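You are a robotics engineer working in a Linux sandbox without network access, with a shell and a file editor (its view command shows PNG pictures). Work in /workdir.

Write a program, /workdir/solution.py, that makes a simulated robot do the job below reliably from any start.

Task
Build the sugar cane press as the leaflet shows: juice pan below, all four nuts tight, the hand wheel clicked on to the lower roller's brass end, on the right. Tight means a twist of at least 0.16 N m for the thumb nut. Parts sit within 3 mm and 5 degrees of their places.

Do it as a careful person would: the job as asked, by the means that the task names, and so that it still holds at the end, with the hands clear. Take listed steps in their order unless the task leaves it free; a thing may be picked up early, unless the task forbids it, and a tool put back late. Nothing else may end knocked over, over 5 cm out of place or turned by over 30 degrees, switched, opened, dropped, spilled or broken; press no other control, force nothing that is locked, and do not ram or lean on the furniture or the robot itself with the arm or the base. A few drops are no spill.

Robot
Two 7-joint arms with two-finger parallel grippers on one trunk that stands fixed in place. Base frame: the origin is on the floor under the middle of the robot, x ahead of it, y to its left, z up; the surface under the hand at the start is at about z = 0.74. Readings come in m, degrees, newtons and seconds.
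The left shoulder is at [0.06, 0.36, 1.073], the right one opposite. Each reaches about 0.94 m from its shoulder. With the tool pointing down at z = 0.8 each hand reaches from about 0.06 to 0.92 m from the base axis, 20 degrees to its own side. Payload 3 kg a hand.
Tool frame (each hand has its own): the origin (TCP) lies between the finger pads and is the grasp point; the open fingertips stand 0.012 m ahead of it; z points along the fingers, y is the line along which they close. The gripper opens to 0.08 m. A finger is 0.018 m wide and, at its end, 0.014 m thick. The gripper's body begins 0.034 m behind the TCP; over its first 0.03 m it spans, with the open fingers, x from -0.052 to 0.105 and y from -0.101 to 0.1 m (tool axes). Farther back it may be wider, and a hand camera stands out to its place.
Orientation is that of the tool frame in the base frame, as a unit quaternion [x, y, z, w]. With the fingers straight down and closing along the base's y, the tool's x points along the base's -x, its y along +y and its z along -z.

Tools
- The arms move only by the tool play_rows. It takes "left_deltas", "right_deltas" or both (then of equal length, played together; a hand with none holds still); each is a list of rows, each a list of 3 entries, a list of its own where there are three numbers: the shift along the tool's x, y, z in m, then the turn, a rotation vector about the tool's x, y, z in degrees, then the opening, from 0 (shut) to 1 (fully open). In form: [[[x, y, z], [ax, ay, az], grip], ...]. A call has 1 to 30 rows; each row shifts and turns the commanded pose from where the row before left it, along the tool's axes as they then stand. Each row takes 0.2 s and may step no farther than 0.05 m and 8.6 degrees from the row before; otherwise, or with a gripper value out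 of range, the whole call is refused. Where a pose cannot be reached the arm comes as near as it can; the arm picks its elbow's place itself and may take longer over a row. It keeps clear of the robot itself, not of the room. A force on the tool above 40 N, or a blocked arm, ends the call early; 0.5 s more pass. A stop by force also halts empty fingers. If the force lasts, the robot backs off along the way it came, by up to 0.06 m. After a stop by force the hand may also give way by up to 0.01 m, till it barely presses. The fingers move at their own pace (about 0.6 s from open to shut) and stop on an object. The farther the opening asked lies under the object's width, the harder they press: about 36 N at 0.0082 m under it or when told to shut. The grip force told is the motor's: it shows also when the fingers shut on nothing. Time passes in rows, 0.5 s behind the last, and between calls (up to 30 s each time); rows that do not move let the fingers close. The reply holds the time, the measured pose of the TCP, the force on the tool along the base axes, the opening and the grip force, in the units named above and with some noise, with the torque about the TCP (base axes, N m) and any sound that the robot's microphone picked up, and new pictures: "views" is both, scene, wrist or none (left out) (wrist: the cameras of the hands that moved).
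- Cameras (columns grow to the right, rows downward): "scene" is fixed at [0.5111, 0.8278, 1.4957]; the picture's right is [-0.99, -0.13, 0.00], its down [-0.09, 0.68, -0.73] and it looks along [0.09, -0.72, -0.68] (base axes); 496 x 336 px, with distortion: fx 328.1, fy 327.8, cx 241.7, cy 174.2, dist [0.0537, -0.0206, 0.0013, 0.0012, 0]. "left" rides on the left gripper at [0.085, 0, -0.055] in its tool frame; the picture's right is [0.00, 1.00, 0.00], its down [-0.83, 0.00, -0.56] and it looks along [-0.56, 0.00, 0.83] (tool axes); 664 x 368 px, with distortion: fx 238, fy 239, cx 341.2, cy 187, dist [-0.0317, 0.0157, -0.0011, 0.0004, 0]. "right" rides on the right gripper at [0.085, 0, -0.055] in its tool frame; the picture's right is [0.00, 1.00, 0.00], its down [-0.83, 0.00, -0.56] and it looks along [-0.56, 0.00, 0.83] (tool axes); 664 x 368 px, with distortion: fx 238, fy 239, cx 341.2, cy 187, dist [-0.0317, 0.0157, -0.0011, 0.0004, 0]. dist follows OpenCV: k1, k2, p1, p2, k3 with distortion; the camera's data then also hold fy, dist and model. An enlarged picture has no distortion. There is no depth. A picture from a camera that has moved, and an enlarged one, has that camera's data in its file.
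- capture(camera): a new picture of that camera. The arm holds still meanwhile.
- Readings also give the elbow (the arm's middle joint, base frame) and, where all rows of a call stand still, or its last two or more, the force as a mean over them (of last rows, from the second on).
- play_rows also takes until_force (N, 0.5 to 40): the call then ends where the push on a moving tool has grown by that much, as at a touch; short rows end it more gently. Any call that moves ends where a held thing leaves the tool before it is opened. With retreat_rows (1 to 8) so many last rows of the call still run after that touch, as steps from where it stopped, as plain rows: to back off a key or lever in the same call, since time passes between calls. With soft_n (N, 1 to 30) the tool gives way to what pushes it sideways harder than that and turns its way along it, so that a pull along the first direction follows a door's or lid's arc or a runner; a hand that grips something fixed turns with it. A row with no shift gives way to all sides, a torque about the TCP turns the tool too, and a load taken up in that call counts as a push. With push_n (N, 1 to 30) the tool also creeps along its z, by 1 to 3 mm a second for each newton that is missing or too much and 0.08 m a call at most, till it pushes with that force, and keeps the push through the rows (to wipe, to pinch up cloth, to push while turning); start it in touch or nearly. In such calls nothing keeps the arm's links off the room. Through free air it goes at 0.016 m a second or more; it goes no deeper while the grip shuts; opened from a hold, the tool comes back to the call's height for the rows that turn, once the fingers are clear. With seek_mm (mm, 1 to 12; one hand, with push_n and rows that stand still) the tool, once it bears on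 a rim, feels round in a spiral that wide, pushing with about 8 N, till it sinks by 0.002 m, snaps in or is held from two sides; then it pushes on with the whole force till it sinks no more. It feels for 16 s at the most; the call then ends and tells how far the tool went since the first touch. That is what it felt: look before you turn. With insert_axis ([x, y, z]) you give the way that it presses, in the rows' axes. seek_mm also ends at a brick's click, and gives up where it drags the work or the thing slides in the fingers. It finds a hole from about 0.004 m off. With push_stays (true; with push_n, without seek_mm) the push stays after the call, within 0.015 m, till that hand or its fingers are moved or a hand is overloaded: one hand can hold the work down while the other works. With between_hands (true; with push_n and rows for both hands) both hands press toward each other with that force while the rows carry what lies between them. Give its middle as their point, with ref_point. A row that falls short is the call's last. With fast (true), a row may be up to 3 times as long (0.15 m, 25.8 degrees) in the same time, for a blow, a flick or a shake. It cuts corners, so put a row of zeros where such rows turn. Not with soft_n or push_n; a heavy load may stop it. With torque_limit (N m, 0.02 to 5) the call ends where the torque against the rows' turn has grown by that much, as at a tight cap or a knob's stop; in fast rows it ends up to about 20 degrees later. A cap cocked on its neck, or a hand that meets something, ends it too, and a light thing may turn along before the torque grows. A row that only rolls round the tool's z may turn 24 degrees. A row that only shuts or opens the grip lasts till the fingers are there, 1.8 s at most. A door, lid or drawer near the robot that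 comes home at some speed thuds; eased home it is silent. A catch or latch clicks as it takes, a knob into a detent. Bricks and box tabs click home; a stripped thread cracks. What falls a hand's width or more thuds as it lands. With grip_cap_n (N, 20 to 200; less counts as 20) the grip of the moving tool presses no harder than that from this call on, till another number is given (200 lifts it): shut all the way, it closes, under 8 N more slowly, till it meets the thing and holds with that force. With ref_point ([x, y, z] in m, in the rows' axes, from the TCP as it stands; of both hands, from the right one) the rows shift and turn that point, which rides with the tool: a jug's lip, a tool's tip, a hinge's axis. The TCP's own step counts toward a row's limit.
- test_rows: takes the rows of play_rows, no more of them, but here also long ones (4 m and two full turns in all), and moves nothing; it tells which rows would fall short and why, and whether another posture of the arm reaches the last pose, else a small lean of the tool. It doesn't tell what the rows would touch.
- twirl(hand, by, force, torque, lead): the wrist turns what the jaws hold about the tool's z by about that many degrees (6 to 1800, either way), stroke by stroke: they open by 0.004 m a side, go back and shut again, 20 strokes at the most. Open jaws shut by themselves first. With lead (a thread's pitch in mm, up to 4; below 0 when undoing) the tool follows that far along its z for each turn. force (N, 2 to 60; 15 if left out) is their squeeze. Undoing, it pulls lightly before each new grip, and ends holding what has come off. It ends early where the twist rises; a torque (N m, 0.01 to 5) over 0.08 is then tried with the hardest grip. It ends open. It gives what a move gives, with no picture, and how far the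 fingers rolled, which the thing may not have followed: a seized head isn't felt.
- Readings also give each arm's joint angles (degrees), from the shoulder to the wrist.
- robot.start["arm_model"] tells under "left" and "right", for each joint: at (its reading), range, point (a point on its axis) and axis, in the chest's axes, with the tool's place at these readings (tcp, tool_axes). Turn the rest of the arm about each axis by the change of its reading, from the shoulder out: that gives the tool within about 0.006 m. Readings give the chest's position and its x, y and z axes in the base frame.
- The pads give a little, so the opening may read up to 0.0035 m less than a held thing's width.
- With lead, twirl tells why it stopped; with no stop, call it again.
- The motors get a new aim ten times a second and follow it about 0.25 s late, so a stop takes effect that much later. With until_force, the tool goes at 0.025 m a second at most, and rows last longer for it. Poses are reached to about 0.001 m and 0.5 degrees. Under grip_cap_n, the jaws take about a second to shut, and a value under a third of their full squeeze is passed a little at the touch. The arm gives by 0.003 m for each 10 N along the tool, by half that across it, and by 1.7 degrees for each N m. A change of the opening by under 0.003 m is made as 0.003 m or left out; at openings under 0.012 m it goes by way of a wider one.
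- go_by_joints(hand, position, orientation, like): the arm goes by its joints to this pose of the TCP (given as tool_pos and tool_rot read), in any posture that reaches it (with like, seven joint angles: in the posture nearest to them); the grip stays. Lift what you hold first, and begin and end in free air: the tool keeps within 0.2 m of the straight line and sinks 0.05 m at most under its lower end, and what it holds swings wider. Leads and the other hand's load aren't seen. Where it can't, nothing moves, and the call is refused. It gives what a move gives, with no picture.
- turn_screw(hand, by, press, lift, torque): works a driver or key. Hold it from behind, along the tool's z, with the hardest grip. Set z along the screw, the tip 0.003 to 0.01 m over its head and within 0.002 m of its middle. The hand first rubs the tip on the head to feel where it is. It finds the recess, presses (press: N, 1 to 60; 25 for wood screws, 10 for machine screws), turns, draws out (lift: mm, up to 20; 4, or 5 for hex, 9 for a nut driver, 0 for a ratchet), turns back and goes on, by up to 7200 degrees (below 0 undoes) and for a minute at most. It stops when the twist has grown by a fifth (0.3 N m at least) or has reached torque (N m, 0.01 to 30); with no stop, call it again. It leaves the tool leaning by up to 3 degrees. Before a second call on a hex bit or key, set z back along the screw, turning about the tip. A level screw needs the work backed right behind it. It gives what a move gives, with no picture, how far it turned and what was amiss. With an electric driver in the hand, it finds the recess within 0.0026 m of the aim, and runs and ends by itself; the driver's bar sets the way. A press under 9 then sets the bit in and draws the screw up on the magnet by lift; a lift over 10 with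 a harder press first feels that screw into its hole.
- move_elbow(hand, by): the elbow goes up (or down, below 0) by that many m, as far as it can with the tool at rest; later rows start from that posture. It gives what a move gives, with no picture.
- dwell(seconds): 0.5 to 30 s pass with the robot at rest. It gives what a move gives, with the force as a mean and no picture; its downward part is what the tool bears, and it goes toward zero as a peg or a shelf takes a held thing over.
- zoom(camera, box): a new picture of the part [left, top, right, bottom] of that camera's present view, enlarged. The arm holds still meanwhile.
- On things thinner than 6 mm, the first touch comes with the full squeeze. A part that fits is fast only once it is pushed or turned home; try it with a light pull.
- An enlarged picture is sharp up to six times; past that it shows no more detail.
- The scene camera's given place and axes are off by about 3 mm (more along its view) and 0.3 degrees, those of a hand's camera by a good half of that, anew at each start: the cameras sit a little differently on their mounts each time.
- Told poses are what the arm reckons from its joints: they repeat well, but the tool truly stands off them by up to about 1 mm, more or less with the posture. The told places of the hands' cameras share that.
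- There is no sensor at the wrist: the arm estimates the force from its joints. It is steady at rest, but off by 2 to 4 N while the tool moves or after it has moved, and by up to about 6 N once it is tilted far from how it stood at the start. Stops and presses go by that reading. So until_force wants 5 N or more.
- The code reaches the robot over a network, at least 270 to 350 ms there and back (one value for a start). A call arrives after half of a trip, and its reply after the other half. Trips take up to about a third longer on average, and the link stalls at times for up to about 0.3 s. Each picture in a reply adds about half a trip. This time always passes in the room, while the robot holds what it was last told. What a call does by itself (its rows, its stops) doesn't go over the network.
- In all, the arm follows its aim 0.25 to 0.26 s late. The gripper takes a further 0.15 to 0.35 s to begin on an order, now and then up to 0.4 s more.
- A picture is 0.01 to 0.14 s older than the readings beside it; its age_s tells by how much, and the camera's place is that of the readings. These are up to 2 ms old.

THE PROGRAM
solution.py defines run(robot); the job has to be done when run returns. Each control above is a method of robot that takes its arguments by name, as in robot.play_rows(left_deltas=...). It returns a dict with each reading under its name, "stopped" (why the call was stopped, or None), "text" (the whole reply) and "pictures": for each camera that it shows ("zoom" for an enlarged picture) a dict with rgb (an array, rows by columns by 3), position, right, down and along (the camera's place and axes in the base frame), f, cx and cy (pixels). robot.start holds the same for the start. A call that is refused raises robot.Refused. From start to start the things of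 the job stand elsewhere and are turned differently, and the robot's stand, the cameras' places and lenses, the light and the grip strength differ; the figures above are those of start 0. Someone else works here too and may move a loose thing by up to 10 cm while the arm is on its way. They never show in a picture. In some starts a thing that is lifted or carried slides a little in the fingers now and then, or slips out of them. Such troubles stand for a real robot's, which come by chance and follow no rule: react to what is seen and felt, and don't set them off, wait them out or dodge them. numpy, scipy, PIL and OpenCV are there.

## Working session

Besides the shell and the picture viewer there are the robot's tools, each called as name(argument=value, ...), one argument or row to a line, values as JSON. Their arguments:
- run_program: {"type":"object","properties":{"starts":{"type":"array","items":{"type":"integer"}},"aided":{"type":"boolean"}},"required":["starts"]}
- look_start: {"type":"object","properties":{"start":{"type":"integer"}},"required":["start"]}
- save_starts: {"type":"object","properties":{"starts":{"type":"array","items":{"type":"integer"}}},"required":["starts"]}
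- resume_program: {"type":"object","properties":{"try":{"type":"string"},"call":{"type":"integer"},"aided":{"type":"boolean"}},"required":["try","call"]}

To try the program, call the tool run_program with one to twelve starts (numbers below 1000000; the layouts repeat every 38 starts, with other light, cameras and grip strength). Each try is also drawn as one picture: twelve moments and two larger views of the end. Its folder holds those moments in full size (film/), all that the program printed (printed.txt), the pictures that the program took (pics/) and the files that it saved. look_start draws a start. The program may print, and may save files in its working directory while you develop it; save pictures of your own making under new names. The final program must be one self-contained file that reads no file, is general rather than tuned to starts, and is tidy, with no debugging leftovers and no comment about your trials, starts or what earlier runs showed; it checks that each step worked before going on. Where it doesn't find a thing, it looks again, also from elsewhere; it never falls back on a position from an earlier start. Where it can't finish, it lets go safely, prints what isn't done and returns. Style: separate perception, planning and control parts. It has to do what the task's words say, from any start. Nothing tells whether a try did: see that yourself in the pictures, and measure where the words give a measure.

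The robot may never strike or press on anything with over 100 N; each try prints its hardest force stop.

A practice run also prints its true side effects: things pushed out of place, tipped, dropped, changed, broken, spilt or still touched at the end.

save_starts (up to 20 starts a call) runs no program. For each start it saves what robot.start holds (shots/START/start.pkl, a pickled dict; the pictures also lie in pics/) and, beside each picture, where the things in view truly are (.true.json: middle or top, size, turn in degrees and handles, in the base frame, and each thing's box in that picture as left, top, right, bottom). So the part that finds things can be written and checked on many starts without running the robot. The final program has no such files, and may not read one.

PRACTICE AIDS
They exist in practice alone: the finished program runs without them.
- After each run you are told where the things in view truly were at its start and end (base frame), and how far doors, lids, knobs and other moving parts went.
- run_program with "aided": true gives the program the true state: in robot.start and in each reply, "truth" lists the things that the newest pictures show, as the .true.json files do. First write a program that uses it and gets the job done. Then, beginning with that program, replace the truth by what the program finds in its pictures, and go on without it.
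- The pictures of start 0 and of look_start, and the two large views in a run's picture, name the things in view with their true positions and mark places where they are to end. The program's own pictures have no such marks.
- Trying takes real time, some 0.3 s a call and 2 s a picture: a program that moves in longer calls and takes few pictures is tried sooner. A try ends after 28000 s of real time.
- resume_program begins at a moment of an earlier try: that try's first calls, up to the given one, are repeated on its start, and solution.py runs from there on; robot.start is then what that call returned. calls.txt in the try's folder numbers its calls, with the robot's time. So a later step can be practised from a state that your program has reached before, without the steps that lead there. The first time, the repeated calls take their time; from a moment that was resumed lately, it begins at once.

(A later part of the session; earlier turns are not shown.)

```bash
cd /workdir; cat src/f_job.py
```

```text
# ============================================================================
# The job
# ============================================================================

ATTEMPTS = 30   # moves and tries that one step may take


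class Hands:
    """The two hands; one has the table while the other waits out of its way."""

    def __init__(self, robot, arms, scene):
        self.both = {side: Hand(robot, side, arm) for side, arm in arms.items()}
        self.scene = scene
        self.busy = None

    def go(self, hand, pose):
        if not hand.travel(pose, self.scene.room()):
            raise Trouble(f"there is no free way for the {hand.side} hand")

    def go_to_any(self, hand, poses):
        """Goes to the first of the poses that is easy to get to; tells whether there was one."""
        room = self.scene.room()
        for pose in poses:
            posture = hand.arm.may_reach(pose) and room.hand_gap(pose, hand.width) > 0.02 and hand.arm.reach_afresh(pose)
            if posture and hand.arm.strain(posture) < 1.2 and room.wrist_gap(posture) > 0.02 and hand.travel(pose, room):
                return True
        return False

    def park(self, hand):
        side = np.sign(hand.arm.shoulder[1])
        self.go(hand, placed(pointing(-side * 45), hand.arm.shoulder + (0.33, side * 0.15, 0.02)))

    def use(self, side):
        hand = self.both[side]
        if self.busy is not hand:
            self.park(next(other for other in self.both.values() if other is not hand))
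            self.busy = hand
        return hand

    def use_near(self, point):
        return self.use(self.busy.side if abs(point[1]) < 0.08 else "left" if point[1] > 0 else "right")


class Scout:
    """Takes the cameras round and keeps the scene up to date."""

    def __init__(self, hands, scene):
        self.hands, self.scene = hands, scene

    # ---- The first look ----

    def find_frame(self):
        for side, x, y in (("left", 0.66, 0.08), ("right", 0.66, -0.10), ("left", 0.55, 0.35), ("right", 0.55, -0.35)):
            hand = self.hands.use(side)
            finds = search(hand.view(), [FRAME]) if self.hands.go_to_any(hand, viewpoints((x, y, TABLE), 0.47)) else []
            if finds:
                pose = max(finds, key=lambda find: find.sureness).pose
                self.scene.frame = pose if pose[0, 0] > 0 else pose @ turn(Z, 180)
                return
        raise Trouble("the press frame is not in sight")

    def calibrate(self, hand):
        """Fits the camera's seat and the frame's pose to close views of the empty frame."""
        frame, views = self.scene.frame, []
        side = np.sign(hand.arm.shoulder[1])
        for headings, tilts, height in (((180, 170 * -side), (38, 25), 0.187), ((-90 * side, -120 * side), (5, 20), 0.12),
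                                        ((0, 40 * side, -40 * side), (20, 5, -10), 0.12)):
            if self.hands.go_to_any(hand, viewpoints(carry(frame, (0, 0, height)), 0.36 - height, tilts, headings, 4)):
                hand.rest()
                views.append(hand.view(carry(frame, FRAME.corners)))
        result = fit(views, FRAME.solids, frame, (0.004, 0.004, 0, 0, 0, 1), (0.006, 0.003, 0.0015, 0.001),
                     camera_freedom=(0.0015,) * 3 + (0.2,) * 3)
        if result.score < 0.4:
            raise Trouble("the frame does not match its pictures")
        hand.correction = hand.correction @ result.correction
        hand.frame = self.scene.frame = result.pose

    def survey(self):
        scene, views = self.scene, []
        self.find_frame()
        for side in sorted(self.hands.both, key=lambda side: side != self.hands.busy.side):
            hand = self.hands.use(side)
            self.calibrate(hand)
            for x, y in ((0.03, 0.10), (-0.05, 0.33)):
                if self.hands.go_to_any(hand, viewpoints(carry(scene.frame, (x, np.sign(hand.arm.shoulder[1]) * y, 0)), 0.41)):
                    views.append(hand.view())
        if not views:
            raise Trouble("the hands get to no view of the table")
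        scene.leaflet = locate_leaflet(views, scene.frame)
        for view in views:
            scene.add([thing for thing in search(self.masked(view), LOOSE_KINDS) if scene.is_on_table(thing.position)])
        scene.note_stands()
        scene.ground, scene.strangers = read_ground(views, scene.frame, scene.outlines())

    def masked(self, view, things=()):
        """The view with the leaflet's drawings and these things left out."""
        if self.scene.leaflet is not None:
            view.hide(carry(self.scene.leaflet, LEAFLET.corners), 0.004)
        for thing in things:
            for corners, _ in thing.kind.solids:
                view.hide(carry(thing.pose, corners), 0.004)
        return view

    # ---- Looking again ----

    def examine(self, thing):
        """Puts in the place of a rough find what close looks from two sides show there."""
        scene, kind, views = self.scene, thing.kind, []
        hand = self.hands.use_near(thing.position)
        scene.things += [thing] * (thing not in scene.things)
        try:
            room, across = scene.room(thing), bearing_of(thing.pose[:3, 0]) + 90 * (kind not in (*ROLLERS, WHEEL))
            headings = sorted(range(-180, 180, 30), key=lambda heading: abs(np.sin(np.radians(heading - across))))
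            for _ in range(2):
                poses = viewpoints(thing.position, 0.15 + 0.7 * kind.length, (-12, 8, 28), headings, 6)
                if self.hands.go_to_any(hand, (pose for pose in poses if room.lets_see(pose, thing))):
                    views.append(hand.view(thing.position + box(*[(-0.8 * kind.length, 0.8 * kind.length)] * 2, (0, 0))))
                    headings = [heading for heading in headings if abs(wrap(heading - lean_and_heading(hand.pose)[1])) > 50]
        finally:
            scene.things.remove(thing)
        found = views and recognise([self.masked(view) for view in views], kind, thing.position)
        if found and scene.is_on_table(found.position):
            scene.add([found])

    def lookouts(self, place):
        """Wide views of the table: round one place first, then of all of it from several sides."""
        points = [carry(self.scene.frame, (x, side * y, 0))
                  for x, y in ((0.03, 0.10), (-0.05, 0.33), (-0.25, 0.12), (0.02, 0.58)) for side in SIDES]
        points.sort(key=lambda point: (point[1] * place[1] < 0, np.linalg.norm(point - place)))
        for headings in (HEADINGS, HEADINGS[::-1], HEADINGS[5:]):
            for point in [np.array([*place[:2], TABLE])] + points:
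                hand = self.hands.use_near(point)
                if self.hands.go_to_any(hand, viewpoints(point, 0.36, headings=headings)):
                    yield hand.view()

    def look_again(self, place):
        """Looks round a place, and on from there till every part is accounted for."""
        scene, tried = self.scene, []
        for view in self.lookouts(place):
            scene.things = [thing for thing in scene.things if thing.seated or not is_gone(view, thing)]
            for kind in scene.missing():
                ground = table_mask(view) * (1 - self.masked(view, scene.things).hidden)
                finds = [Thing(kind, pose) for pose in rough_finds(view, kind, ground, kind.rests) if scene.is_on_table(pose[:3, 3])]
                for find in finds[:3]:
                    if kind in scene.missing() and sum(distance(find.pose, other) < 0.025 for other in tried) < 2:
                        tried.append(find.pose)
                        self.examine(find)
            if not scene.missing():
                return


class Fitter:
    """Carries out the planner's moves and checks each of them."""

    def __init__(self, hands, scout, scene):
        self.hands, self.scout, self.scene = hands, scout, scene
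        self.stance = None     # the one that is being tried
        self.way_back = None   # the pose from which the hand went in, while it is in

    def carry_out(self, move):
        """Makes a move; tells whether it brought a part to its seat."""
        if isinstance(move, Drag):
            self.drag(move)
            return False
        hand = self.take(move)
        if move.to_seat:
            {PAN: self.seat_pan, NUT: self.seat_nut, WHEEL: self.seat_wheel}.get(move.thing.kind, self.seat_by_lowering)(hand, move)
        else:
            self.put_down(hand, move.put)
        return move.to_seat

    def go_in_at(self, hand, stance):
        self.stance = stance
        self.hands.go(hand, stance.outer)
        self.way_back = hand.aim

    def come_out(self, hand, way):
        hand.move(moved(hand.aim, way), stride=0.02 if hand.load else 0.03)
        self.way_back = None

    def back_off(self):
        """Takes the hand out of a trouble, the way it came or else a little upward."""
        hand, pose = self.hands.busy, self.way_back
        self.way_back = None
        hand.feel(moved(hand.aim, Z * np.clip(OPEN_AIR - hand.aim[2, 3], 0.001, 0.04)) if pose is None else pose, 15, 0.01)

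    # ---- On the table ----

    def approach(self, thing, stance, opening):
        """Goes over a part and looks at it from close by; gives the hand and its pose for where the part really lies."""
        hand, scene = self.hands.use(stance.side), self.scene
        hand.opening = opening
        self.go_in_at(hand, stance)
        view = hand.view()
        seen = confirm(view, thing.kind, thing.pose)
        gone = [other for other in scene.loose() if is_gone(view, other)]
        if not seen or distance(seen.pose, thing.pose) > 0.012 or swing(seen.pose, thing.pose) > 6:
            gone.append(thing)
        if gone:
            scene.things = [other for other in scene.things if other not in gone]
            raise Trouble(f"the {gone[-1].kind.name} is not where it was")
        tool, thing.pose = seen.pose @ inverse(thing.pose) @ stance.tool, seen.pose
        if scene.room(thing).hand_gap(tool, opening) < WORK_MARGIN / 3:
            raise Trouble(f"there is less room round the {thing.kind.name} than it seemed")
        scene.things.remove(thing)
        return hand, tool

    def take(self, transfer):
        kind, width = transfer.thing.kind, transfer.grip.width
        hand, tool = self.approach(transfer.thing, transfer.take, width + JAW_ROOM)
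        hand.move(moved(tool, 0.6 * way_up(kind, tool)))
        if hand.feel(tool):
            raise Trouble(f"the hand touched something on its way to the {kind.name}")
        hand.set_opening(0)
        if abs(hand.width - width) > min(0.004, 0.75 * width):
            hand.set_opening(width + JAW_ROOM)
            raise Trouble(f"the fingers missed the {kind.name}")
        # The fingers centre the part between them; along them and across, it stays where it lay.
        hand.load = Load(kind, moved(transfer.load.pose, (inverse(hand.pose) @ tool)[:3, 3] * (1, 0, 1)), hand.width)
        self.way_back = moved(hand.aim, Z * HOVER)
        self.come_out(hand, Z * HOVER)
        return hand

    def inspect_load(self, hand):
        """Finds from a picture how the part really lies in the fingers."""
        load = hand.load
        if load.kind not in (PAN, *ROLLERS):   # their polish mirrors too much for that
            pose = hand.pose @ load.pose
            load.pose = inverse(hand.pose) @ fit_in_hand(hand.view(carry(pose, load.kind.corners)), load.kind, pose)

    def tool_for(self, hand, part, stance):
        """The tool pose that puts the held part at a pose, from a fresh look; it may not be far from the planned one."""
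        self.inspect_load(hand)
        tool = part @ inverse(hand.load.pose)
        if distance(tool, stance.tool) > 0.009 or swing(tool, stance.tool) > 10:
            raise Slip(f"the {hand.load.kind.name} has shifted in the fingers")
        return tool

    def let_go(self, hand, way_out):
        hand.load = None
        hand.set_opening(hand.width + RELEASE_ROOM + 0.001)
        self.come_out(hand, way_out)

    def put_down(self, hand, stance):
        kind = hand.load.kind
        self.go_in_at(hand, stance)
        tool = self.tool_for(hand, stance.part, stance)
        hand.move(moved(tool, Z * 0.045))
        hand.feel(moved(tool, -Z * 0.006))
        self.let_go(hand, way_up(kind, tool))
        self.scout.examine(Thing(kind, settled(kind, stance.part)))

    def drag(self, drag):
        thing, scene = drag.thing, self.scene
        hand, tool = self.approach(thing, drag.press, drag.opening)
        hand.move(moved(tool, Z * 0.025))
        if thing.kind is WHEEL:
            hand.feel(tool)
            hand.set_opening(0)
            scene.stands[WHEEL], scene.holder_turned = drag.motion @ scene.stands[WHEEL], True
        elif hand.feel(moved(tool, -Z * 0.005), stride=0.003) and distance(hand.pose, tool) < 0.004:
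            hand.nudge(-Z * 0.003)
        else:
            raise Trouble(f"the fingertip missed the {thing.kind.name}")
        self.way_back = drag.motion @ self.way_back
        hand.move(drag.motion @ hand.aim, stride=0.008)
        hand.set_opening(drag.opening)
        self.come_out(hand, Z * HOVER)
        self.scout.examine(Thing(thing.kind, drag.motion @ thing.pose))

    # ---- In the press ----

    def tries(self, hand, transfer, offsets):
        """Brings the part before its seat and gives, from a fresh look for each try, the tool pose that seats it.

        The hand draws back between the tries. They end early where the part has caught hold.
        """
        name = hand.load.kind.name
        self.go_in_at(hand, transfer.put)
        for offset in offsets:
            tool = moved(self.tool_for(hand, self.seat_for(hand, transfer), transfer.put), offset)
            hand.move(moved(tool, HANDLING[hand.load.kind].entry))
            self.way_back = hand.aim
            yield tool
            if hand.feel(self.way_back, 15, 0.01):
                return
        raise Trouble(f"the {name} does not go to its seat")

    def seat_for(self, hand, transfer):
        """The part's seat as this hand sees the frame."""
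        return hand.frame @ inverse(self.scene.frame) @ transfer.put.part

    def check_seat(self, hand, transfer):
        """Takes a picture of the seat and notes the part there, if it shows."""
        kind, seat = transfer.thing.kind, self.seat_for(hand, transfer)
        view = hand.view(carry(seat, kind.corners))
        if not is_present(view, kind, seat):
            raise Trouble(f"the {kind.name} did not stay in its seat")
        self.scene.things.append(Thing(kind, transfer.put.part, seated=True))

    def lower(self, hand, transfer, gate, offsets):
        """Lowers the part to its seat. Where it lands on the gate, that high over the seat, it tries beside."""
        short = transfer.put.short
        for tool in self.tries(hand, transfer, offsets):
            hand.move(moved(tool, Z * (gate + 0.007)))
            hand.feel(moved(tool, Z * (short or -0.006)))
            if hand.pose[2, 3] - tool[2, 3] < (short + gate) / 2:
                break

    def seat_by_lowering(self, hand, transfer):
        entry = HANDLING[hand.load.kind].entry
        if hand.load.kind in BEARINGS:
            self.lower(hand, transfer, entry[2] - 0.018, [0.0009 * way for way in (0 * X, 0 * X, X, -X, Y, -Y)])
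        else:
            self.lower(hand, transfer, ROLLER_RADIUS, [Y * across for across in both_ways(0, 0.002, 0.004)])
        self.let_go(hand, entry - Z * transfer.put.short)
        self.check_seat(hand, transfer)

    def seat_pan(self, hand, transfer):
        """Nothing guides the pan closely, so it is taken again and shifted till a picture shows it in its place."""
        entry, seat, grip = HANDLING[PAN].entry, self.seat_for(hand, transfer), transfer.grip
        self.lower(hand, transfer, PEDESTAL_TOP - PLATE_TOP, [Y * across for across in both_ways(0, 0.002, 0.004)])
        for shifts_left in (3, 2, 1, 0):
            tool = hand.aim
            self.let_go(hand, entry)
            seen = fit_pan(hand.view(carry(seat, PAN.corners)), seat, hand.frame)
            miss = np.abs((seen - seat)[:3, 3] @ tool[:3, :3])   # along their closing line, the fingers know better
            if not shifts_left or (np.all(miss < (0.0016, 0.004, 0.0016)) and swing(seen, seat) < 2.5):
                break
            tool, self.way_back = seen @ grip.pose, hand.aim
            hand.move(moved(tool, Z * 0.03))
            hand.feel(tool)
            hand.set_opening(0)
            hand.move(moved(hand.aim, Z * 0.002), moved(seat @ grip.pose, Z * 0.002))
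            hand.feel(moved(hand.aim, -Z * 0.006), stride=0.003)
        self.check_seat(hand, transfer)

    def seat_nut(self, hand, transfer):
        """Sets the nut on its stud, where it sinks a little before the thread begins, and runs it down tight."""
        for tool in self.tries(hand, transfer, [0 * X] * 3):
            on_tip = moved(tool, Z * (STUD_TOP - CLAMP_TOP))
            hand.move(moved(on_tip, Z * 0.007))
            hand.feel(moved(on_tip, -Z * 0.011), stride=0.002)
            if on_tip[2, 3] - hand.pose[2, 3] < 0.003:
                hand.seek(-Z, 0.004)
            if 0.003 < on_tip[2, 3] - hand.pose[2, 3] < 0.009:
                break
        load, hand.load = hand.load, None
        centred = hand.pose @ load.pose @ transfer.grip.pose
        if distance(centred, hand.pose) > 0.0015 or swing(centred, hand.pose) > 1.5:
            hand.set_opening(load.width + JAW_ROOM)
            hand.move(centred)
        if not any("torque" in hand.twirl(by=1800, force=15, torque=0.22, lead=NUT_PITCH) for _ in range(6)):
            hand.set_opening(0)
            hand.load = replace(transfer.load, width=hand.width) if hand.width > EMPTY else None
            raise Trouble("the thumb nut does not come tight")
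        hand.twirl(by=20, force=15, torque=0.3, lead=NUT_PITCH)
        self.come_out(hand, Z * 0.045)
        self.check_seat(hand, transfer)

    def seat_wheel(self, hand, transfer):
        """Slides the wheel on, pushes till it clicks, tries it with a pull and leaves the roller in the middle of its play."""
        for tool in self.tries(hand, transfer, [0.0015 * way for way in (0 * X, Z, -Z, X, -X)]):
            before_tip = moved(tool, Y * (SHOULDER - BRASS_END - 0.007))
            hand.move(before_tip)
            idle = hand.force[1]
            hand.feel(moved(tool, Y * 0.004), stride=0.003)
            if hand.pose[1, 3] > tool[1, 3] - 0.008:
                break
            hand.move(before_tip, stride=0.005)
        for _ in range(3):
            far, near = self.push_till_click(hand, idle), self.pull_lightly(hand, idle)
            if near > far - 0.012:
                break
        else:
            raise Trouble("the hand wheel does not click on")
        for _ in range(20):
            if hand.pose[1, 3] > (near + far) / 2 - 0.0007:
                break
            hand.nudge(Y * (0.002 if hand.force[1] > idle + 2 else 0.001))
        self.let_go(hand, way_up(WHEEL, tool))
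        self.check_seat(hand, transfer)

    @staticmethod
    def push_till_click(hand, idle):
        """Pushes harder and harder to the left; tells how far the tool got."""
        hand.sounds = ""
        for _ in range(25):
            if "snap" in hand.sounds or np.linalg.norm(hand.force) > 36:
                break
            hand.nudge(Y * (0.003 if idle - hand.force[1] < 15 else 0.0015))
        far = hand.pose[1, 3]
        hand.nudge(Y * (far - hand.aim[1, 3]))
        return far

    @staticmethod
    def pull_lightly(hand, idle):
        """Pulls to the right till something holds, or past all play; tells how far the tool got."""
        start = hand.pose[1, 3]
        for _ in range(15):
            if hand.force[1] - idle > 9 or hand.pose[1, 3] < start - 0.014:
                break
            hand.nudge(Y * -0.002)
        return hand.pose[1, 3]


class Job:
    """Goes through the leaflet's steps and deals with what goes wrong."""

    def __init__(self, robot):
        chest = shift(*robot.start["chest position"])
        chest[:3, :3] = np.array(robot.start["chest axes"]).T
        arms = {side: Arm(model, chest) for side, model in robot.start["arm_model"].items()}
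        self.scene = Scene()
        self.planner = Planner(arms, self.scene)
        self.hands = Hands(robot, arms, self.scene)
        self.scout = Scout(self.hands, self.scene)
        self.fitter = Fitter(self.hands, self.scout, self.scene)
        self.trouble_spot = None   # where something went wrong, till it has been looked at

    def attempt(self, action, *arguments):
        """What the action gives, or None where it ran into trouble."""
        fitter = self.fitter
        fitter.stance = None
        try:
            return action(*arguments)
        except Trouble as trouble:
            print(f"Trouble: {trouble}.")
            if fitter.stance and not isinstance(trouble, Slip):
                self.planner.failed.append(fitter.stance)
        if self.hands.busy:
            self.trouble_spot = self.hands.busy.pose[:3, 3]
            with contextlib.suppress(Trouble):
                fitter.back_off()
        return None

    def survey(self):
        self.scout.survey()
        self.trouble_spot = self.scene.frame[:3, 3] if self.scene.missing() else None
        return True

    def unload(self):
        """Sets down what the hand still holds after a trouble."""
        hand = self.hands.busy
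        if hand.load:
            stance = next(self.planner.set_downs(hand.side, hand.load, hand.pose[:3, 3]), None)
            if stance is None:
                raise Trouble(f"there is no place for the {hand.load.kind.name}")
            self.fitter.put_down(hand, stance)

    def advance(self, kind, seat):
        """Makes the next move of a step. True: the part is in its seat; False: there is no way to get it there."""
        self.unload()
        if self.trouble_spot is not None or not self.scene.loose(kind):
            self.scout.look_again(self.hands.busy.pose[:3, 3] if self.trouble_spot is None else self.trouble_spot)
            self.trouble_spot = None
        move = self.planner.next_move(kind, seat, self.hands.busy.side)
        if move is None:
            self.planner.failed.clear()
            for thing in self.scene.loose(kind):
                self.scout.examine(thing)
            move = self.planner.next_move(kind, seat, self.hands.busy.side)
        return move is not None and (self.fitter.carry_out(move) or None)

    def insist(self, attempts, action, *arguments):
        """Repeats an action till it says yes or no."""
        outcomes = (self.attempt(action, *arguments) for _ in range(attempts))
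        return next((outcome for outcome in outcomes if outcome is not None), False)

    def withdraw(self):
        """Leaves the table with empty hands; a part that has no place is lowered till it rests."""
        hand = self.hands.busy
        if hand and hand.load:
            self.attempt(self.unload)
        if hand and hand.load:
            hand.feel(placed(hand.aim, (*hand.aim[:2, 3], TABLE)))
            self.fitter.let_go(hand, Z * HOVER)
        if hand:
            self.hands.park(self.hands.busy)
        return True


def run(robot):
    job = Job(robot)
    steps = [(kind, seat) for kind, handling in HANDLING.items() for seat in handling.seats]
    if job.insist(3, job.survey):
        while steps and job.insist(ATTEMPTS, job.advance, *steps[0]):
            steps.pop(0)
    job.insist(3, job.withdraw)
    print("Not fitted: " + ", ".join(kind.name for kind, _ in steps) if steps else "The press is built.")
```

```bash
cd /workdir; cat src/a_geometry.py src/b_parts.py
```

```text
"""Builds the sugar cane press in the order of its leaflet.

Parts of this file: geometry, perception, planning, control and the job itself.
Lengths are in metres and angles in degrees; a pose is a 4 x 4 matrix.
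"""
import contextlib
import functools
import itertools
from dataclasses import dataclass, replace

import cv2
import numpy as np
from scipy.optimize import least_squares
from scipy.spatial import cKDTree
from scipy.spatial.transform import Rotation

# ============================================================================
# Geometry
# ============================================================================

X, Y, Z = np.eye(3)


def shift(x=0.0, y=0.0, z=0.0):
    pose = np.eye(4)
    pose[:3, 3] = x, y, z
    return pose


def turn(axis, degrees=1.0):
    pose = np.eye(4)
    pose[:3, :3] = cv2.Rodrigues(np.radians(degrees) * np.asarray(axis, float))[0]
    return pose


def placed(pose, position):
    """The same orientation at another position."""
    pose = pose.copy()
    pose[:3, 3] = position
    return pose


def moved(pose, step):
    """The same orientation after a step in the base frame."""
    return placed(pose, pose[:3, 3] + step)


def inverse(pose):
    result = np.eye(4)
    result[:3, :3] = pose[:3, :3].T
    result[:3, 3] = -pose[:3, :3].T @ pose[:3, 3]
    return result


def carry(pose, points):
    return np.asarray(points, float) @ pose[:3, :3].T + pose[:3, 3]


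def rotation_vector(matrix):
    return Rotation.from_matrix(matrix[:3, :3]).as_rotvec(degrees=True)


def angle_between(a, b):
    return np.degrees(np.arctan2(np.linalg.norm(np.cross(a, b)), np.dot(a, b)))


def distance(a, b):
    return np.linalg.norm(a[:3, 3] - b[:3, 3])


def swing(a, b):
    """The angle between two orientations."""
    return np.degrees(np.arccos(np.clip((np.sum(a[:3, :3] * b[:3, :3]) - 1) / 2, -1, 1)))


def blend(a, b, part):
    """The pose that lies that part of the way from a to b."""
    return placed(a @ turn(rotation_vector(inverse(a) @ b), part), a[:3, 3] + (b[:3, 3] - a[:3, 3]) * part)


def bearing_of(vector):
    return np.degrees(np.arctan2(vector[1], vector[0]))


def wrap(degrees):
    return (degrees + 180.0) % 360.0 - 180.0


def box(x, y, z):
    """Corners of a box, given its two limits on each axis."""
    return np.array(list(itertools.product(x, y, z)), float)


def lathe(axis, profile, centre=(0, 0, 0), sides=32):
    """Corners of a convex round solid; profile lists (place on the axis, radius)."""
    u, v = np.roll(axis, 1), np.roll(axis, 2)
    angles = np.linspace(0, 2 * np.pi, sides, endpoint=False)
    circle = np.outer(np.cos(angles), u) + np.outer(np.sin(angles), v)
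    return np.vstack([centre + axis * at + radius * circle for at, radius in profile])


# ============================================================================
# The press and its parts
#
# Axes of the frame and of every seated part: x away from the robot, y to the
# left along the rollers, z up. The frame's origin lies on the table.
# ============================================================================

TABLE = 0.74
PLATE_TOP = 0.012
PEDESTAL_TOP = 0.070
STUD_TOP = 0.187
STUD_X, STUD_Y, STUD_RADIUS = 0.030, 0.062, 0.004
BOTTOM_HEIGHT, SPACER_HEIGHT, CLAMP_HEIGHT = 0.022, 0.050, 0.032
LOWER_AXIS = PEDESTAL_TOP + BOTTOM_HEIGHT
UPPER_AXIS = LOWER_AXIS + SPACER_HEIGHT
CLAMP_TOP = UPPER_AXIS + CLAMP_HEIGHT
NUT_HEIGHT, NUT_RADIUS = 0.017, 0.0136
NUT_PITCH = 1.25   # millimetres
ROLLER_RADIUS, SHOULDER, BRASS_END = 0.022, 0.082, 0.102
RIM, RIM_TUBE, HUB_RADIUS, HUB_FACE, CAP_FACE = 0.0523, 0.0062, 0.0123, 0.014, 0.0157
PAN_X, PAN_Y, PAN_HEIGHT = 0.075, 0.049, 0.030
LEAFLET_WIDTH, LEAFLET_DEPTH, LEAFLET_HEIGHT = 0.42, 0.155, 0.265
SIDES = (-1, 1)


@dataclass(eq=False)
class Kind:
    """A sort of part: what a camera sees of it, and the room that it takes."""
    name: str
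    count: int
    shade: str          # the colour by which it is searched for
    solids: list        # (corners of a convex piece, its colour)
    balls: np.ndarray   # rows of x, y, z, radius that cover its surface
    rests: list         # poses in which it can lie on the table, the usual one first
    size: float         # its narrow side as seen from above

    @property
    def corners(self):
        return np.vstack([corners for corners, _ in self.solids])

    @property
    def length(self):
        return np.ptp(self.corners, axis=0).max()


@dataclass(eq=False)
class Thing:
    kind: Kind
    pose: np.ndarray
    sureness: float = 1.0
    seated: bool = False

    @property
    def position(self):
        return self.pose[:3, 3]

    def balls(self):
        return carry_balls(self.pose, self.kind.balls)


def carry_balls(pose, balls):
    return np.column_stack([carry(pose, balls[:, :3]), balls[:, 3]])


def rod(start, end, radius, gap=0.004):
    count = int(np.linalg.norm(np.subtract(end, start)) / gap) + 2
    return np.column_stack([np.linspace(start, end, count), np.full(count, radius)])


def shell(x, y, z, gap=0.005):
    """Balls of no size over the faces of a box."""
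    ticks = [np.linspace(low, high, int(abs(high - low) / gap) + 2) for low, high in (x, y, z)]
    grid = np.array(list(itertools.product(*ticks)))
    outer = np.isin(grid[:, 0], x) | np.isin(grid[:, 1], y) | np.isin(grid[:, 2], z)
    return np.column_stack([grid[outer], np.zeros(outer.sum())])


def resting(solids, *turns):
    """The poses in which a shape, turned in these ways, just touches the table."""
    corners = np.vstack([corners for corners, _ in solids])
    return [moved(pose, -Z * carry(pose, corners)[:, 2].min()) for pose in turns]


UPRIGHT, UPSIDE_DOWN, ON_SIDE, ON_END = np.eye(4), turn(X, 180), turn(X, 90), turn(Y, 90)


def stud_tip(x, y):
    profile = [(STUD_TOP - 0.0138, 0.0041), (STUD_TOP - 0.0015, 0.0041), (STUD_TOP - 0.0005, 0.0033)]
    return lathe(Z, profile, (x, y, 0), 16)


def make_frame():
    """Its edges are rounded, so the green solids are a little smaller than the room that it takes."""
    solids = [(box((-0.0872, 0.0872), (-0.0842, 0.0842), (0, 0.0107)), "green")]
    balls = [shell((-0.088, 0.088), (-0.085, 0.085), (0, PLATE_TOP), gap=0.012)]
    for side in SIDES:
        lug = (-0.0112, 0.0112), (side * 0.0842, side * 0.1061), (0, 0.005)
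        solids += [(box((-0.0442, 0.0442), (side * 0.054, side * 0.072), (0.0107, 0.066)), "green"), (box(*lug), "green")]
        balls += [shell((-0.045, 0.045), (side * 0.052, side * 0.072), (PLATE_TOP, PEDESTAL_TOP)), shell(*lug)]
        for end in SIDES:
            x, y = end * STUD_X, side * STUD_Y
            solids.append((stud_tip(x, y), "grey"))
            balls.append(rod((x, y, PEDESTAL_TOP), (x, y, STUD_TOP - 0.003), STUD_RADIUS))
    return Kind("frame", 1, "green", solids, np.vstack(balls), [UPRIGHT], 0.17)


def make_bearing(name, height, shade, notched_below, notched_above):
    top, bleed = height / 2, 0 if shade == "white" else 0.00025   # light eats into the outline of a dark part
    across, waist = (bleed - 0.01, 0.01 - bleed), (-top + 0.007 * notched_below, top - 0.007 * notched_above)
    solids = [(box((end * 0.009, end * (0.042 - bleed)), across, (-top, top)), shade) for end in SIDES]
    solids.append((box((-0.009, 0.009), across, waist), shade))
    solids += [(lathe(Z, [(face * top, 0.00475 - bleed / 2)], (end * STUD_X, 0, 0), 24), "hole") for end in SIDES for face in SIDES]
    turns = [UPRIGHT, ON_SIDE, ON_END] + [UPSIDE_DOWN] * (notched_below != notched_above)
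    return Kind(name, 2, shade, solids, shell((-0.042, 0.042), (-0.01, 0.01), (-top, top)), resting(solids, *turns), 0.02)


def make_roller(name, driven):
    """Polished flanks mirror the table, so the grey part is slimmer than the roller."""
    right = SHOULDER if driven else 0.076
    solids = [(lathe(Y, [(-0.0495, 0.0185), (0.0495, 0.0185)], sides=16), "grey"),
              (lathe(Y, [(-right, 0.0065), (0.076, 0.0065)], sides=16), "grey")]
    balls = [rod((0, -0.072, 0), (0, 0.072, 0), 0.008)]
    for angle in range(0, 360, 20):
        balls.append(carry_balls(turn(Y, angle), rod((0, -0.05, ROLLER_RADIUS), (0, 0.05, ROLLER_RADIUS), 0, 0.007)))
    if driven:
        profile = [(-SHOULDER, 0.0055), (0.002 - BRASS_END, 0.0055), (-BRASS_END, 0.004)]
        solids.append((lathe(Y, profile, sides=16), "brass"))
        balls.append(rod((0, -0.076, 0), (0, 0.005 - BRASS_END, 0), 0.007))
    rests = [shift(z=0.030), shift(z=ROLLER_RADIUS)]
    return Kind(name, 1, "grey", solids, np.vstack(balls), rests, 0.037)


def make_nut():
    top = NUT_HEIGHT / 2
    solids = [(lathe(Z, [(0.005 - top, 0.0131), (top, 0.0131)]), "brass"),
              (lathe(Z, [(-top, 0.0081), (0.005 - top, 0.0081)], sides=16), "brass"),
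              *((lathe(Z, [(face * top, 0.0042)], sides=24), "hole") for face in SIDES)]
    rim = lathe(Z, [(-0.003, 0.014), (top, 0.014), (top, 0.007), (-top, 0.009)], sides=16)
    rests = resting(solids, UPRIGHT, UPSIDE_DOWN, ON_END, turn(Y, 45))
    return Kind("thumb nut", 4, "brass", solids, np.column_stack([rim, np.zeros(len(rim))]), rests, 0.027)


def make_wheel():
    section = lathe(X, [(0, RIM_TUBE)], (0, 0, RIM), 12)
    solids = [(np.vstack([carry(turn(Y, angle), section), carry(turn(Y, angle + 12), section)]), "red")
              for angle in range(0, 360, 12)]
    spoke = lathe(Z, [(HUB_RADIUS, 0.004), (RIM, 0.004)], sides=8)
    solids += [(carry(turn(Y, angle), spoke), "red") for angle in range(0, 360, 60)]
    solids.append((lathe(Y, [(-0.011, HUB_RADIUS), (HUB_FACE, HUB_RADIUS)], sides=24), "red"))
    solids.append((lathe(Y, [(-0.011, 0.008), (-CAP_FACE, 0.008)], sides=24), "brass"))
    rim, web = lathe(Y, [(0, RIM)], sides=72), lathe(Y, [(0, 0.025), (0, 0.038)], sides=24)
    balls = np.vstack([np.column_stack([rim, np.full(len(rim), RIM_TUBE + 0.0007)]),
                       np.column_stack([web, np.full(len(web), 0.004)]),
                       rod((0, -0.004, 0), (0, 0.002, 0), 0.0135)])
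    return Kind("hand wheel", 1, "red", solids, balls, [shift(z=0.0645), *resting(solids, turn(X, -90), ON_SIDE)], 0.013)


def make_pan():
    top = PAN_HEIGHT / 2
    mouth = np.vstack([lathe(Z, [(top, 0.01)], (end * (PAN_X - 0.01), side * (PAN_Y - 0.01), 0), 16)
                       for end in SIDES for side in SIDES])
    balls = shell((-PAN_X, PAN_X), (-PAN_Y, PAN_Y), (-top, top))
    rim = (np.abs(balls[:, 0]) == PAN_X) | (np.abs(balls[:, 1]) == PAN_Y)
    return Kind("juice pan", 1, "grey", [(mouth, "grey")], balls[rim | (balls[:, 2] == -top)], [shift(z=top)], 0.098)


def make_leaflet():
    half = LEAFLET_WIDTH / 2
    corners = np.array([(x, y, z) for x, z in ((0, 0), (LEAFLET_DEPTH, LEAFLET_HEIGHT)) for y in (-half, half)])
    lines = [rod((0, y, 0), (LEAFLET_DEPTH, y, LEAFLET_HEIGHT), 0.004, 0.015) for y in np.linspace(-half, half, 29)]
    stand = [rod((0.19, y, 0), (0.19, y, 0.2), 0.01, 0.02) for y in (-half, half)]
    return Kind("leaflet", 1, "grey", [(corners, "grey")], np.vstack(lines + stand), [UPRIGHT], 0.2)


FRAME = make_frame()
LEAFLET = make_leaflet()
PAN = make_pan()
BOTTOM = make_bearing("bottom bearing", BOTTOM_HEIGHT, "white", False, True)
SPACER = make_bearing("spacer bearing", SPACER_HEIGHT, "blue", True, True)
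CLAMP = make_bearing("clamp bearing", CLAMP_HEIGHT, "black", True, False)
DRIVE_ROLLER = make_roller("drive roller", True)
PLAIN_ROLLER = make_roller("plain roller", False)
NUT = make_nut()
WHEEL = make_wheel()
BEARINGS = (BOTTOM, SPACER, CLAMP)
ROLLERS = (DRIVE_ROLLER, PLAIN_ROLLER)
LOOSE_KINDS = (PAN, WHEEL, *ROLLERS, *BEARINGS, NUT)

# What a part stands in at the start, in the part's own axes.
STANDS = {WHEEL: np.vstack([shell((-0.05, 0.05), (-0.033, 0.037), (-0.065, -0.058), gap=0.008),
                            shell((-0.05, 0.05), (-0.017, 0.021), (-0.058, -0.031), gap=0.008)]),
          **dict.fromkeys(ROLLERS, np.vstack([shell((-0.03, 0.03), (-0.06, 0.06), (-0.030, -0.022), gap=0.008),
                                              shell((-0.025, 0.025), (-0.046, 0.046), (-0.022, -0.014), gap=0.008)]))}

# The hand, in tool axes: the camera's mount, and boxes and rods round what can touch.
CAMERA = shift(0.085, 0, -0.055) @ turn(Y, -34.29) @ turn(Z, 90)
FLANGE = 0.207
HAND_BOXES = [
    ((-0.021, 0.021), (-0.103, 0.103), (-0.060, -0.034)),
    ((-0.029, 0.029), (-0.103, 0.103), (-0.150, -0.060)),
    ((-0.047, 0.047), (-0.047, 0.047), (-0.150, -0.100)),
    ((0.0, 0.092), (-0.030, 0.030), (-0.150, -0.108)),
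    ((-0.053, -0.025), (-0.045, 0.045), (-0.086, -0.044)),
]
HAND_RODS = [
    ((0.093, -0.002, -0.067), (0.093, 0.002, -0.067), 0.019),
    ((0.084, 0, -0.073), (0.030, 0, -0.094), 0.0065),
    ((0, 0, -0.160), (0, 0, -0.240), 0.052),
]


def finger_boxes(opening):
    steps = (0.0095, 0.0145, (-0.010, 0.012)), (0.011, 0.021, (-0.017, -0.010)), (0.012, 0.027, (-0.034, -0.017))
    return [((-wide, wide), tuple(sorted((side * opening / 2, side * (opening / 2 + thick)))), along)
            for side in SIDES for wide, thick, along in steps]
```

```bash
cd /workdir; cat src/e_control.py; cat dev/hooks.py dev/full.sh dev/full.py dev/build.sh
```

```text
# ============================================================================
# Control
# ============================================================================

FULL_OPENING = 0.08
EMPTY = 0.0012    # shut fingers that read less than this hold nothing
TOUCH = 7.0       # newtons at which a careful move stops
OPEN_AIR = 1.04   # the height above which the arm may swing freely


class Trouble(Exception):
    """A step went wrong; the job looks again and has another go."""


class Slip(Trouble):
    """A part slipped in the fingers or out of them, which says nothing against the plan."""


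def rows_through(poses, opening):
    steps = [inverse(last) @ pose for last, pose in zip(poses, poses[1:])]
    grip = float(np.clip(opening / FULL_OPENING, 0, 1))
    return [[step[:3, 3].tolist(), rotation_vector(step).tolist(), grip] for step in steps]


class Hand:
    """Drives one arm with its gripper and its camera."""

    def __init__(self, robot, side, arm):
        self.robot, self.side, self.arm = robot, side, arm
        self.lens = robot.start["pictures"][side]
        self.sounds = ""
        self.read(robot.start)
        self.aim = self.pose            # the pose that the motors were last told
        self.opening = self.width       # as last asked for
        self.load = None
        self.correction = np.eye(4)     # from the camera's told place to its true one
        self.wood = None                # the table's tone in this camera
        self.frame = None               # the frame's pose as this hand sees it

    def read(self, reply):
        self.pose = shift(*reply[self.side + "_tool_pos"])
        self.pose[:3, :3] = Rotation.from_quat(reply[self.side + "_tool_rot"]).as_matrix()
        self.joints = np.array(reply[self.side + "_joint angles"], float)
        self.force = np.array(reply[self.side + "_force"])
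        self.width = reply[self.side + "_grip_width"]
        self.sounds += str(reply.get("heard") or "")

    def order(self, control, **arguments):
        """Calls one of the robot's controls and checks the hold; tells why the call was stopped, if it was."""
        try:
            reply = control(**arguments)
        except self.robot.Refused as refusal:
            raise Trouble(f"the robot refused an order: {refusal}") from None
        self.read(reply)
        load = self.load
        if load and abs(self.width - load.width) > min(0.005, load.width / 2):
            self.aim, self.load = self.pose, replace(load, width=self.width) if self.width > EMPTY else None
            raise Slip(f"the {load.kind.name} slipped")
        return reply["stopped"] or ""

    def send_rows(self, poses, **options):
        return self.order(self.robot.play_rows, **{self.side + "_deltas": rows_through([self.aim] + poses, self.opening)}, **options)

    # ---- Moving ----

    def play(self, poses, **options):
        """Goes through the poses; tells why it stopped early, if it did."""
        strides = []
        for last, pose in zip([self.aim] + poses, poses):
            count = 1 + int(max(distance(last, pose) / 0.047, swing(last, pose) / 8.3))
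            strides += [blend(last, pose, (index + 1) / count) for index in range(count)]
        while strides:
            batch, strides = strides[:30], strides[30:]
            stopped = self.send_rows(batch, **options)
            if stopped or distance(batch[-1], self.pose) > 0.008 or swing(batch[-1], self.pose) > 3:
                self.aim = self.pose
                return stopped or "it fell short"
            # The readings scatter round the aim, so they correct it only by a part.
            self.aim = batch[-1] if strides else blend(batch[-1], self.pose, 0.2)
        return ""

    def run_through(self, poses):
        stopped = self.play(poses)
        if stopped:
            raise Trouble(f"the {self.side} hand did not get through: {stopped}")

    def move(self, *poses, stride=0.03):
        """Goes in straight lines from pose to pose, with a halt at each corner."""
        legs = [glide(start, end, stride=stride)[1::2] + [end] for start, end in zip((self.aim,) + poses, poses)]
        self.run_through([pose for leg in legs for pose in leg][:-1])

    def feel(self, pose, force=TOUCH, stride=0.005):
        """Moves slowly toward a pose; tells whether it touched something on the way."""
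        return bool(self.play(glide(self.aim, pose, stride=stride)[1::2], until_force=force))

    def nudge(self, step):
        """Shifts the aim by a small step, whether or not the tool can follow; the arm's give makes a force of it."""
        poses = [moved(self.aim, step * part / 3) for part in (1, 2, 3)]
        self.aim = self.pose if self.send_rows(poses) else poses[-1]

    def seek(self, direction, reach):
        """Presses lightly that way and feels round for a hole."""
        self.send_rows([self.aim] * 5, push_n=7, seek_mm=1000 * reach, insert_axis=(direction @ self.pose[:3, :3]).tolist())
        self.aim = self.pose

    def set_opening(self, opening):
        self.opening = opening
        self.play([self.aim])

    def rest(self):
        self.order(self.robot.dwell, seconds=0.5)

    def twirl(self, **options):
        stopped = self.order(self.robot.twirl, hand=self.side, **options)
        self.aim, self.opening = self.pose, self.width
        return stopped

    # ---- Going round things ----

    def take_first(self, ways):
        """Goes along the first of the ways that the robot says it can follow; tells whether there was one."""
        for poses, _ in itertools.islice(ways, 4):
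            rows = rows_through([self.aim] + poses[::-1][::len(poses) // 30 + 1][::-1], self.opening)
            if "would fall short" not in self.robot.test_rows(**{self.side + "_deltas": rows})["text"]:
                self.run_through(poses[1::2])
                return True
        return False

    def travel(self, pose, room):
        """Goes to a pose, if need be changing the arm's posture in the open air; tells whether it found a way."""
        arm, opening = self.arm, max(self.width, self.opening)
        if self.take_first(routes(arm, room, self.joints, self.aim, pose, opening, self.load)):
            return True
        goal = arm.reach_afresh(pose)
        way_back, home = next(ways_home(arm, room, goal, opening, self.load) if goal else iter(()), (None, None))
        if home is None:
            return False
        if not self.take_first(ways_home(arm, room, replace(home, joints=self.joints, tool=self.aim), opening, self.load)):
            self.play(glide(self.aim, moved(self.aim, Z * max(OPEN_AIR + 0.02 - self.aim[2, 3], 0)))[1::2])
        if self.pose[2, 3] < OPEN_AIR:
            return False
        self.order(self.robot.go_by_joints, hand=self.side, position=home.tool[:3, 3].tolist(),
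                   orientation=Rotation.from_matrix(home.tool[:3, :3]).as_quat().tolist(), like=home.joints.tolist())
        self.aim = self.pose
        return self.take_first(itertools.chain([(way_back[-2::-1] + [pose], goal)],
                                               routes(arm, room, self.joints, self.aim, pose, opening, self.load)))

    # ---- Looking ----

    def view(self, points=None):
        """A picture of all that the camera sees, or an enlarged one round the points."""
        height, width = self.lens["rgb"].shape[:2]
        limits = np.array([0, 0, width, height])
        if points is not None:
            local = carry(inverse(self.pose @ CAMERA), points)
            pixels = local[:, :2] / np.maximum(local[:, 2:], 0.01) * self.lens["f"] + (self.lens["cx"], self.lens["cy"])
            pixels = np.clip(pixels, 0, (width, height))
            middle, half = (pixels.max(axis=0) + pixels.min(axis=0)) / 2, np.maximum(np.ptp(pixels, axis=0) / 2 + 18, 55)
            limits = np.clip(np.concatenate([middle - half, middle + half]), 0, (width, height) * 2)
        picture = self.robot.zoom(camera=self.side, box=[int(limit) for limit in limits])["pictures"]["zoom"]
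        if self.wood is None:
            self.wood = table_tone(picture["rgb"])
        return View(picture, self.correction, self.wood, self.width)


# ======================= DEV HOOKS =======================
import pickle, base64, time, copy, traceback, io, zlib
np.set_printoptions(precision=4, suppress=True, linewidth=200)
def P6(pose): return f"{np.round(pose[:3,3]*1e3,1)}mm {np.round(rotation_vector(pose),2)}deg"
def draw(view, solids, pose, name):
    im = view.rgb.copy()
    for V, *_ in solids:
        h = cv2.convexHull(np.clip(view.project(carry(pose, V))[0], -2e4, 2e4).astype(np.float32))
        cv2.polylines(im, [np.round(h * 16).astype(np.int32)], True, (255, 0, 255), 1, cv2.LINE_AA, 4)
    cv2.imwrite(name + '.jpg', im[..., ::-1])
_vi = View.__init__
def _view_init(self, picture, *a):
    _vi(self, picture, *a); self.rgb = picture['rgb']; self.args = a; self.n = Spy.n
    if Spy.me: Spy.views.append(dict(n=Spy.n, args=a, pic={k: v for k, v in picture.items() if k != 'rgb'}, truth=Spy.me.last.get('truth')))
View.__init__ = _view_init
class Spy:
    n = 0; me = None; views = []
    def __init__(s, robot): s.robot = robot; s.start = robot.start; s.Refused = robot.Refused; s.log = open('log.txt', 'a'); s.last = robot.start; Spy.me = s
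    def __getattr__(s, name):
        f = getattr(s.robot, name)
        def call(**k):
            r = f(**k); s.last = r if name != 'test_rows' else s.last
            Spy.n += 1
            if name in ('test_rows', 'zoom', 'capture') and 'short' not in r['text']: return r
            h = 'left' if ('left_deltas' in k or 'left' in (k.get('hand'), k.get('camera'))) else 'right'
            opts = {a: b for a, b in k.items() if 'deltas' not in a}
            extra = {a: b for a, b in r.items() if not a.startswith(('left_', 'right_', 'chest')) and a not in ('text', 'pictures', 'truth', 'clock', 'stopped') and 'joints allow' not in a}
            print(Spy.n, r.get('clock'), name, h, len(k.get(h + '_deltas', [])), opts, r.get(h + '_tool_pos'), 'F', r.get(h + '_force'), 'M', r.get(h + '_moment'), 'w', r.get(h + '_grip_width'), r.get(h + '_grip_force'),
                  'J', r.get(h + '_joint angles'), r.get('stopped') or '', extra or '', file=s.log, flush=True)
            return r
        return call
KINDS = {k.name: k for k in (*LOOSE_KINDS, FRAME, LEAFLET)}
class Packer(pickle.Pickler):
    def persistent_id(s, o):
        if isinstance(o, Kind): return ('kind', o.name)
        if isinstance(o, Spy): return ('robot', 0)
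        if isinstance(o, type) and globals().get(o.__name__) is o and o.__module__ == Kind.__module__: return ('class', o.__name__)
        if isinstance(o, np.ndarray) and o.dtype == np.uint8 and o.ndim == 3: return ('rgb', o.shape)
class Unpacker(pickle.Unpickler):
    def persistent_load(s, p): return KINDS[p[1]] if p[0] == 'kind' else Spy.me if p[0] == 'robot' else globals()[p[1]] if p[0] == 'class' else np.zeros(p[1], np.uint8)
def dump(job, name):
    Packer(open(f'state_{Spy.n:03d}_{name}.pkl', 'wb')).dump((job, Spy.n)); pickle.dump(Spy.views, open('views.pkl', 'wb'))
def revive(data):
    job, Spy.n = Unpacker(io.BytesIO(data)).load(); LAST['job'] = job
    return job
def say(*a): print(Spy.n, *a); print('#', *a, file=open('log.txt', 'a'))
def note(*a): print('#', Spy.n, *a, file=open('log.txt', 'a'))
def wrapm(cls, name, after=None, before=None):
    f = getattr(cls, name) if isinstance(cls, type) else cls[name]
    def g(*a, **k):
        b = before(*a, **k) if before else None
        r = f(*a, **k)
        if after: after(r, b, *a, **k)
        return r
    if isinstance(cls, type): setattr(cls, name, g)
    else: cls[name] = g
LAST = {}
def brief(t): return (t.kind.name[:3], *np.round(t.position, 3).tolist(), round(float(t.pose[2, 2]), 1), round(float(t.sureness), 2))
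def watch():
    def after_fit(r, b, views, solids, *a, **k): LAST['fit'] = (views, solids, r)
    wrapm(globals(), 'fit', after_fit)
    wrapm(Job, '__init__', lambda r, b, job, robot: LAST.update(job=job))
    def after_sight(r, old, fitter, hand):
        if hand.load.kind in (PAN, *ROLLERS): return
        v, solids, res = LAST['fit']; new = hand.load.pose
        d = placed(new @ inverse(old), new[:3, 3] - old[:3, 3]); here = (hand.pose @ old)[:3, 3]
        if distance(new, old) > 0.003 or swing(new, old) > 4: draw(v[0], solids[-3:] if hand.load.kind is WHEEL else solids, res.pose, f'held_{Spy.n:03d}')
        T = sorted(tr(Spy.me.last, hand.load.kind.name), key=lambda t: np.linalg.norm(t[0] - here))[:1]
        note('held', hand.load.kind.name, P6(d), {k: round(x, 2) for k, x in res.agreement.items()}, hand.width, 'true', [(np.round((t[0] - here) @ hand.pose[:3, :3] * 1e3, 1).tolist(), t[1], t[2]) for t in T])
    wrapm(Fitter, 'inspect_load', after_sight, lambda fitter, hand: hand.load.pose.copy())
    wrapm(Scout, 'calibrate', lambda r, b, s, hand: note('cal', hand.side, P6(hand.correction), P6(hand.frame), LAST['fit'][2].agreement))
    def after_survey(r, b, job):
        note('survey', [brief(t) for t in job.scene.things], 'leaflet', job.scene.leaflet is not None and P6(job.scene.leaflet), 'strangers', len(job.scene.strangers)); dump(job, 'survey')
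    wrapm(Job, 'survey', after_survey)
    def after_advance(r, b, job, kind, seat):
        if r is not None:
            note('installed', r, kind.name, 'cpu', round(time.process_time()), 'true', tr(Spy.me.last, kind.name, (job.scene.frame @ seat)[:3, 3]), (job.scene.frame @ seat)[:3, 3]); dump(job, kind.name[:3])
    wrapm(Job, 'advance', after_advance)
    def before_recover(fitter):
        job = LAST['job']; LAST['t'] = True
    def after_recover(r, name, fitter):
        dump(LAST['job'], 'trouble')
    wrapm(Fitter, 'back_off', after_recover, before_recover)
    def trouble_init(self, text): Exception.__init__(self, text); note('RECOVER', text)
    Trouble.__init__ = trouble_init
    def before_move(f, t):
        if isinstance(t, Drag): note('take drag', t.press.side, t.thing.kind.name, t.thing.position, 'to', (t.motion @ t.thing.pose)[:3, 3], t.opening)
        else: note('take', t.take.side, t.thing.kind.name, t.thing.position, 'to', 'SEAT' if t.to_seat else 'table', t.put.part[:3, 3], round(t.take.cost, 1), round(t.put.cost, 1), 'cpu', round(time.process_time()))
    wrapm(Fitter, 'carry_out', before=before_move)
    def after_recognise(r, b, views, kind, point):
        T = sorted(tr(Spy.me.last, kind.name), key=lambda t: np.linalg.norm(t[0] - point))[:1]
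        note('NOW', kind.name, point, 'views', [v.n for v in views], r and (brief(r), round(bearing_of(r.pose[:3, 0])), np.round(r.pose[2, :3], 1)), 'true', T)
    wrapm(globals(), 'recognise', after_recognise)
    wrapm(Scout, 'look_again', lambda r, b, s, place: note('NOW looked', place, 'missing', [k.name for k in s.scene.missing()]))
    wrapm(globals(), 'fit_pan', lambda r, b, view, seat, frame: note('pan', P6(inverse(seat) @ r)))
def tr(r, name='thumb nut', near=None):
    return [(t['centre'], t['yaw'], t['tilt']) for t in r.get('truth', []) if t['name'] == name and (near is None or np.linalg.norm(np.subtract(t['centre'], near)) < 0.04)]
def extra(r): return {a: str(b)[:75] for a, b in r.items() if not a.startswith(('left_', 'right_', 'chest', 'stopped in')) and 'joints allow' not in a and a not in ('text', 'pictures', 'truth') and b is not None}
def state(hand, tag, ref=None):
    say(tag, 'pos', np.round((hand.pose[:3, 3] - (0 if ref is None else ref)) * 1e3, 1), 'F', hand.force, 'M', hand.robot.last.get(hand.side + '_moment'), 'w', hand.width, 'J7', hand.joints[6], extra(hand.robot.last))
STEPS = [(kind, seat) for kind, handling in HANDLING.items() for seat in handling.seats]
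def finish(job, count=99):
    steps = STEPS[sum(t.seated for t in job.scene.things):][:count]
    while steps and job.insist(ATTEMPTS, job.advance, *steps[0]): steps.pop(0)
    job.insist(3, job.withdraw); say('left over', [k.name for k, _ in steps])
#!/bin/bash
cd /workdir; cat dev/hooks.py dev/full.py > /tmp/y.py; dev/build.sh /tmp/y.py; python -c "import solution"
_run = run
def run(robot):
    watch()
    try: _run(Spy(robot))
    finally: pickle.dump(Spy.views, open('views.pkl', 'wb'))
#!/bin/bash
# build.sh [extra dev file]: src -> solution.py
cd /workdir; cat src/[a-z]_*.py > dev/lib.py; cat src/[a-z]_*.py "$@" > solution.py
```

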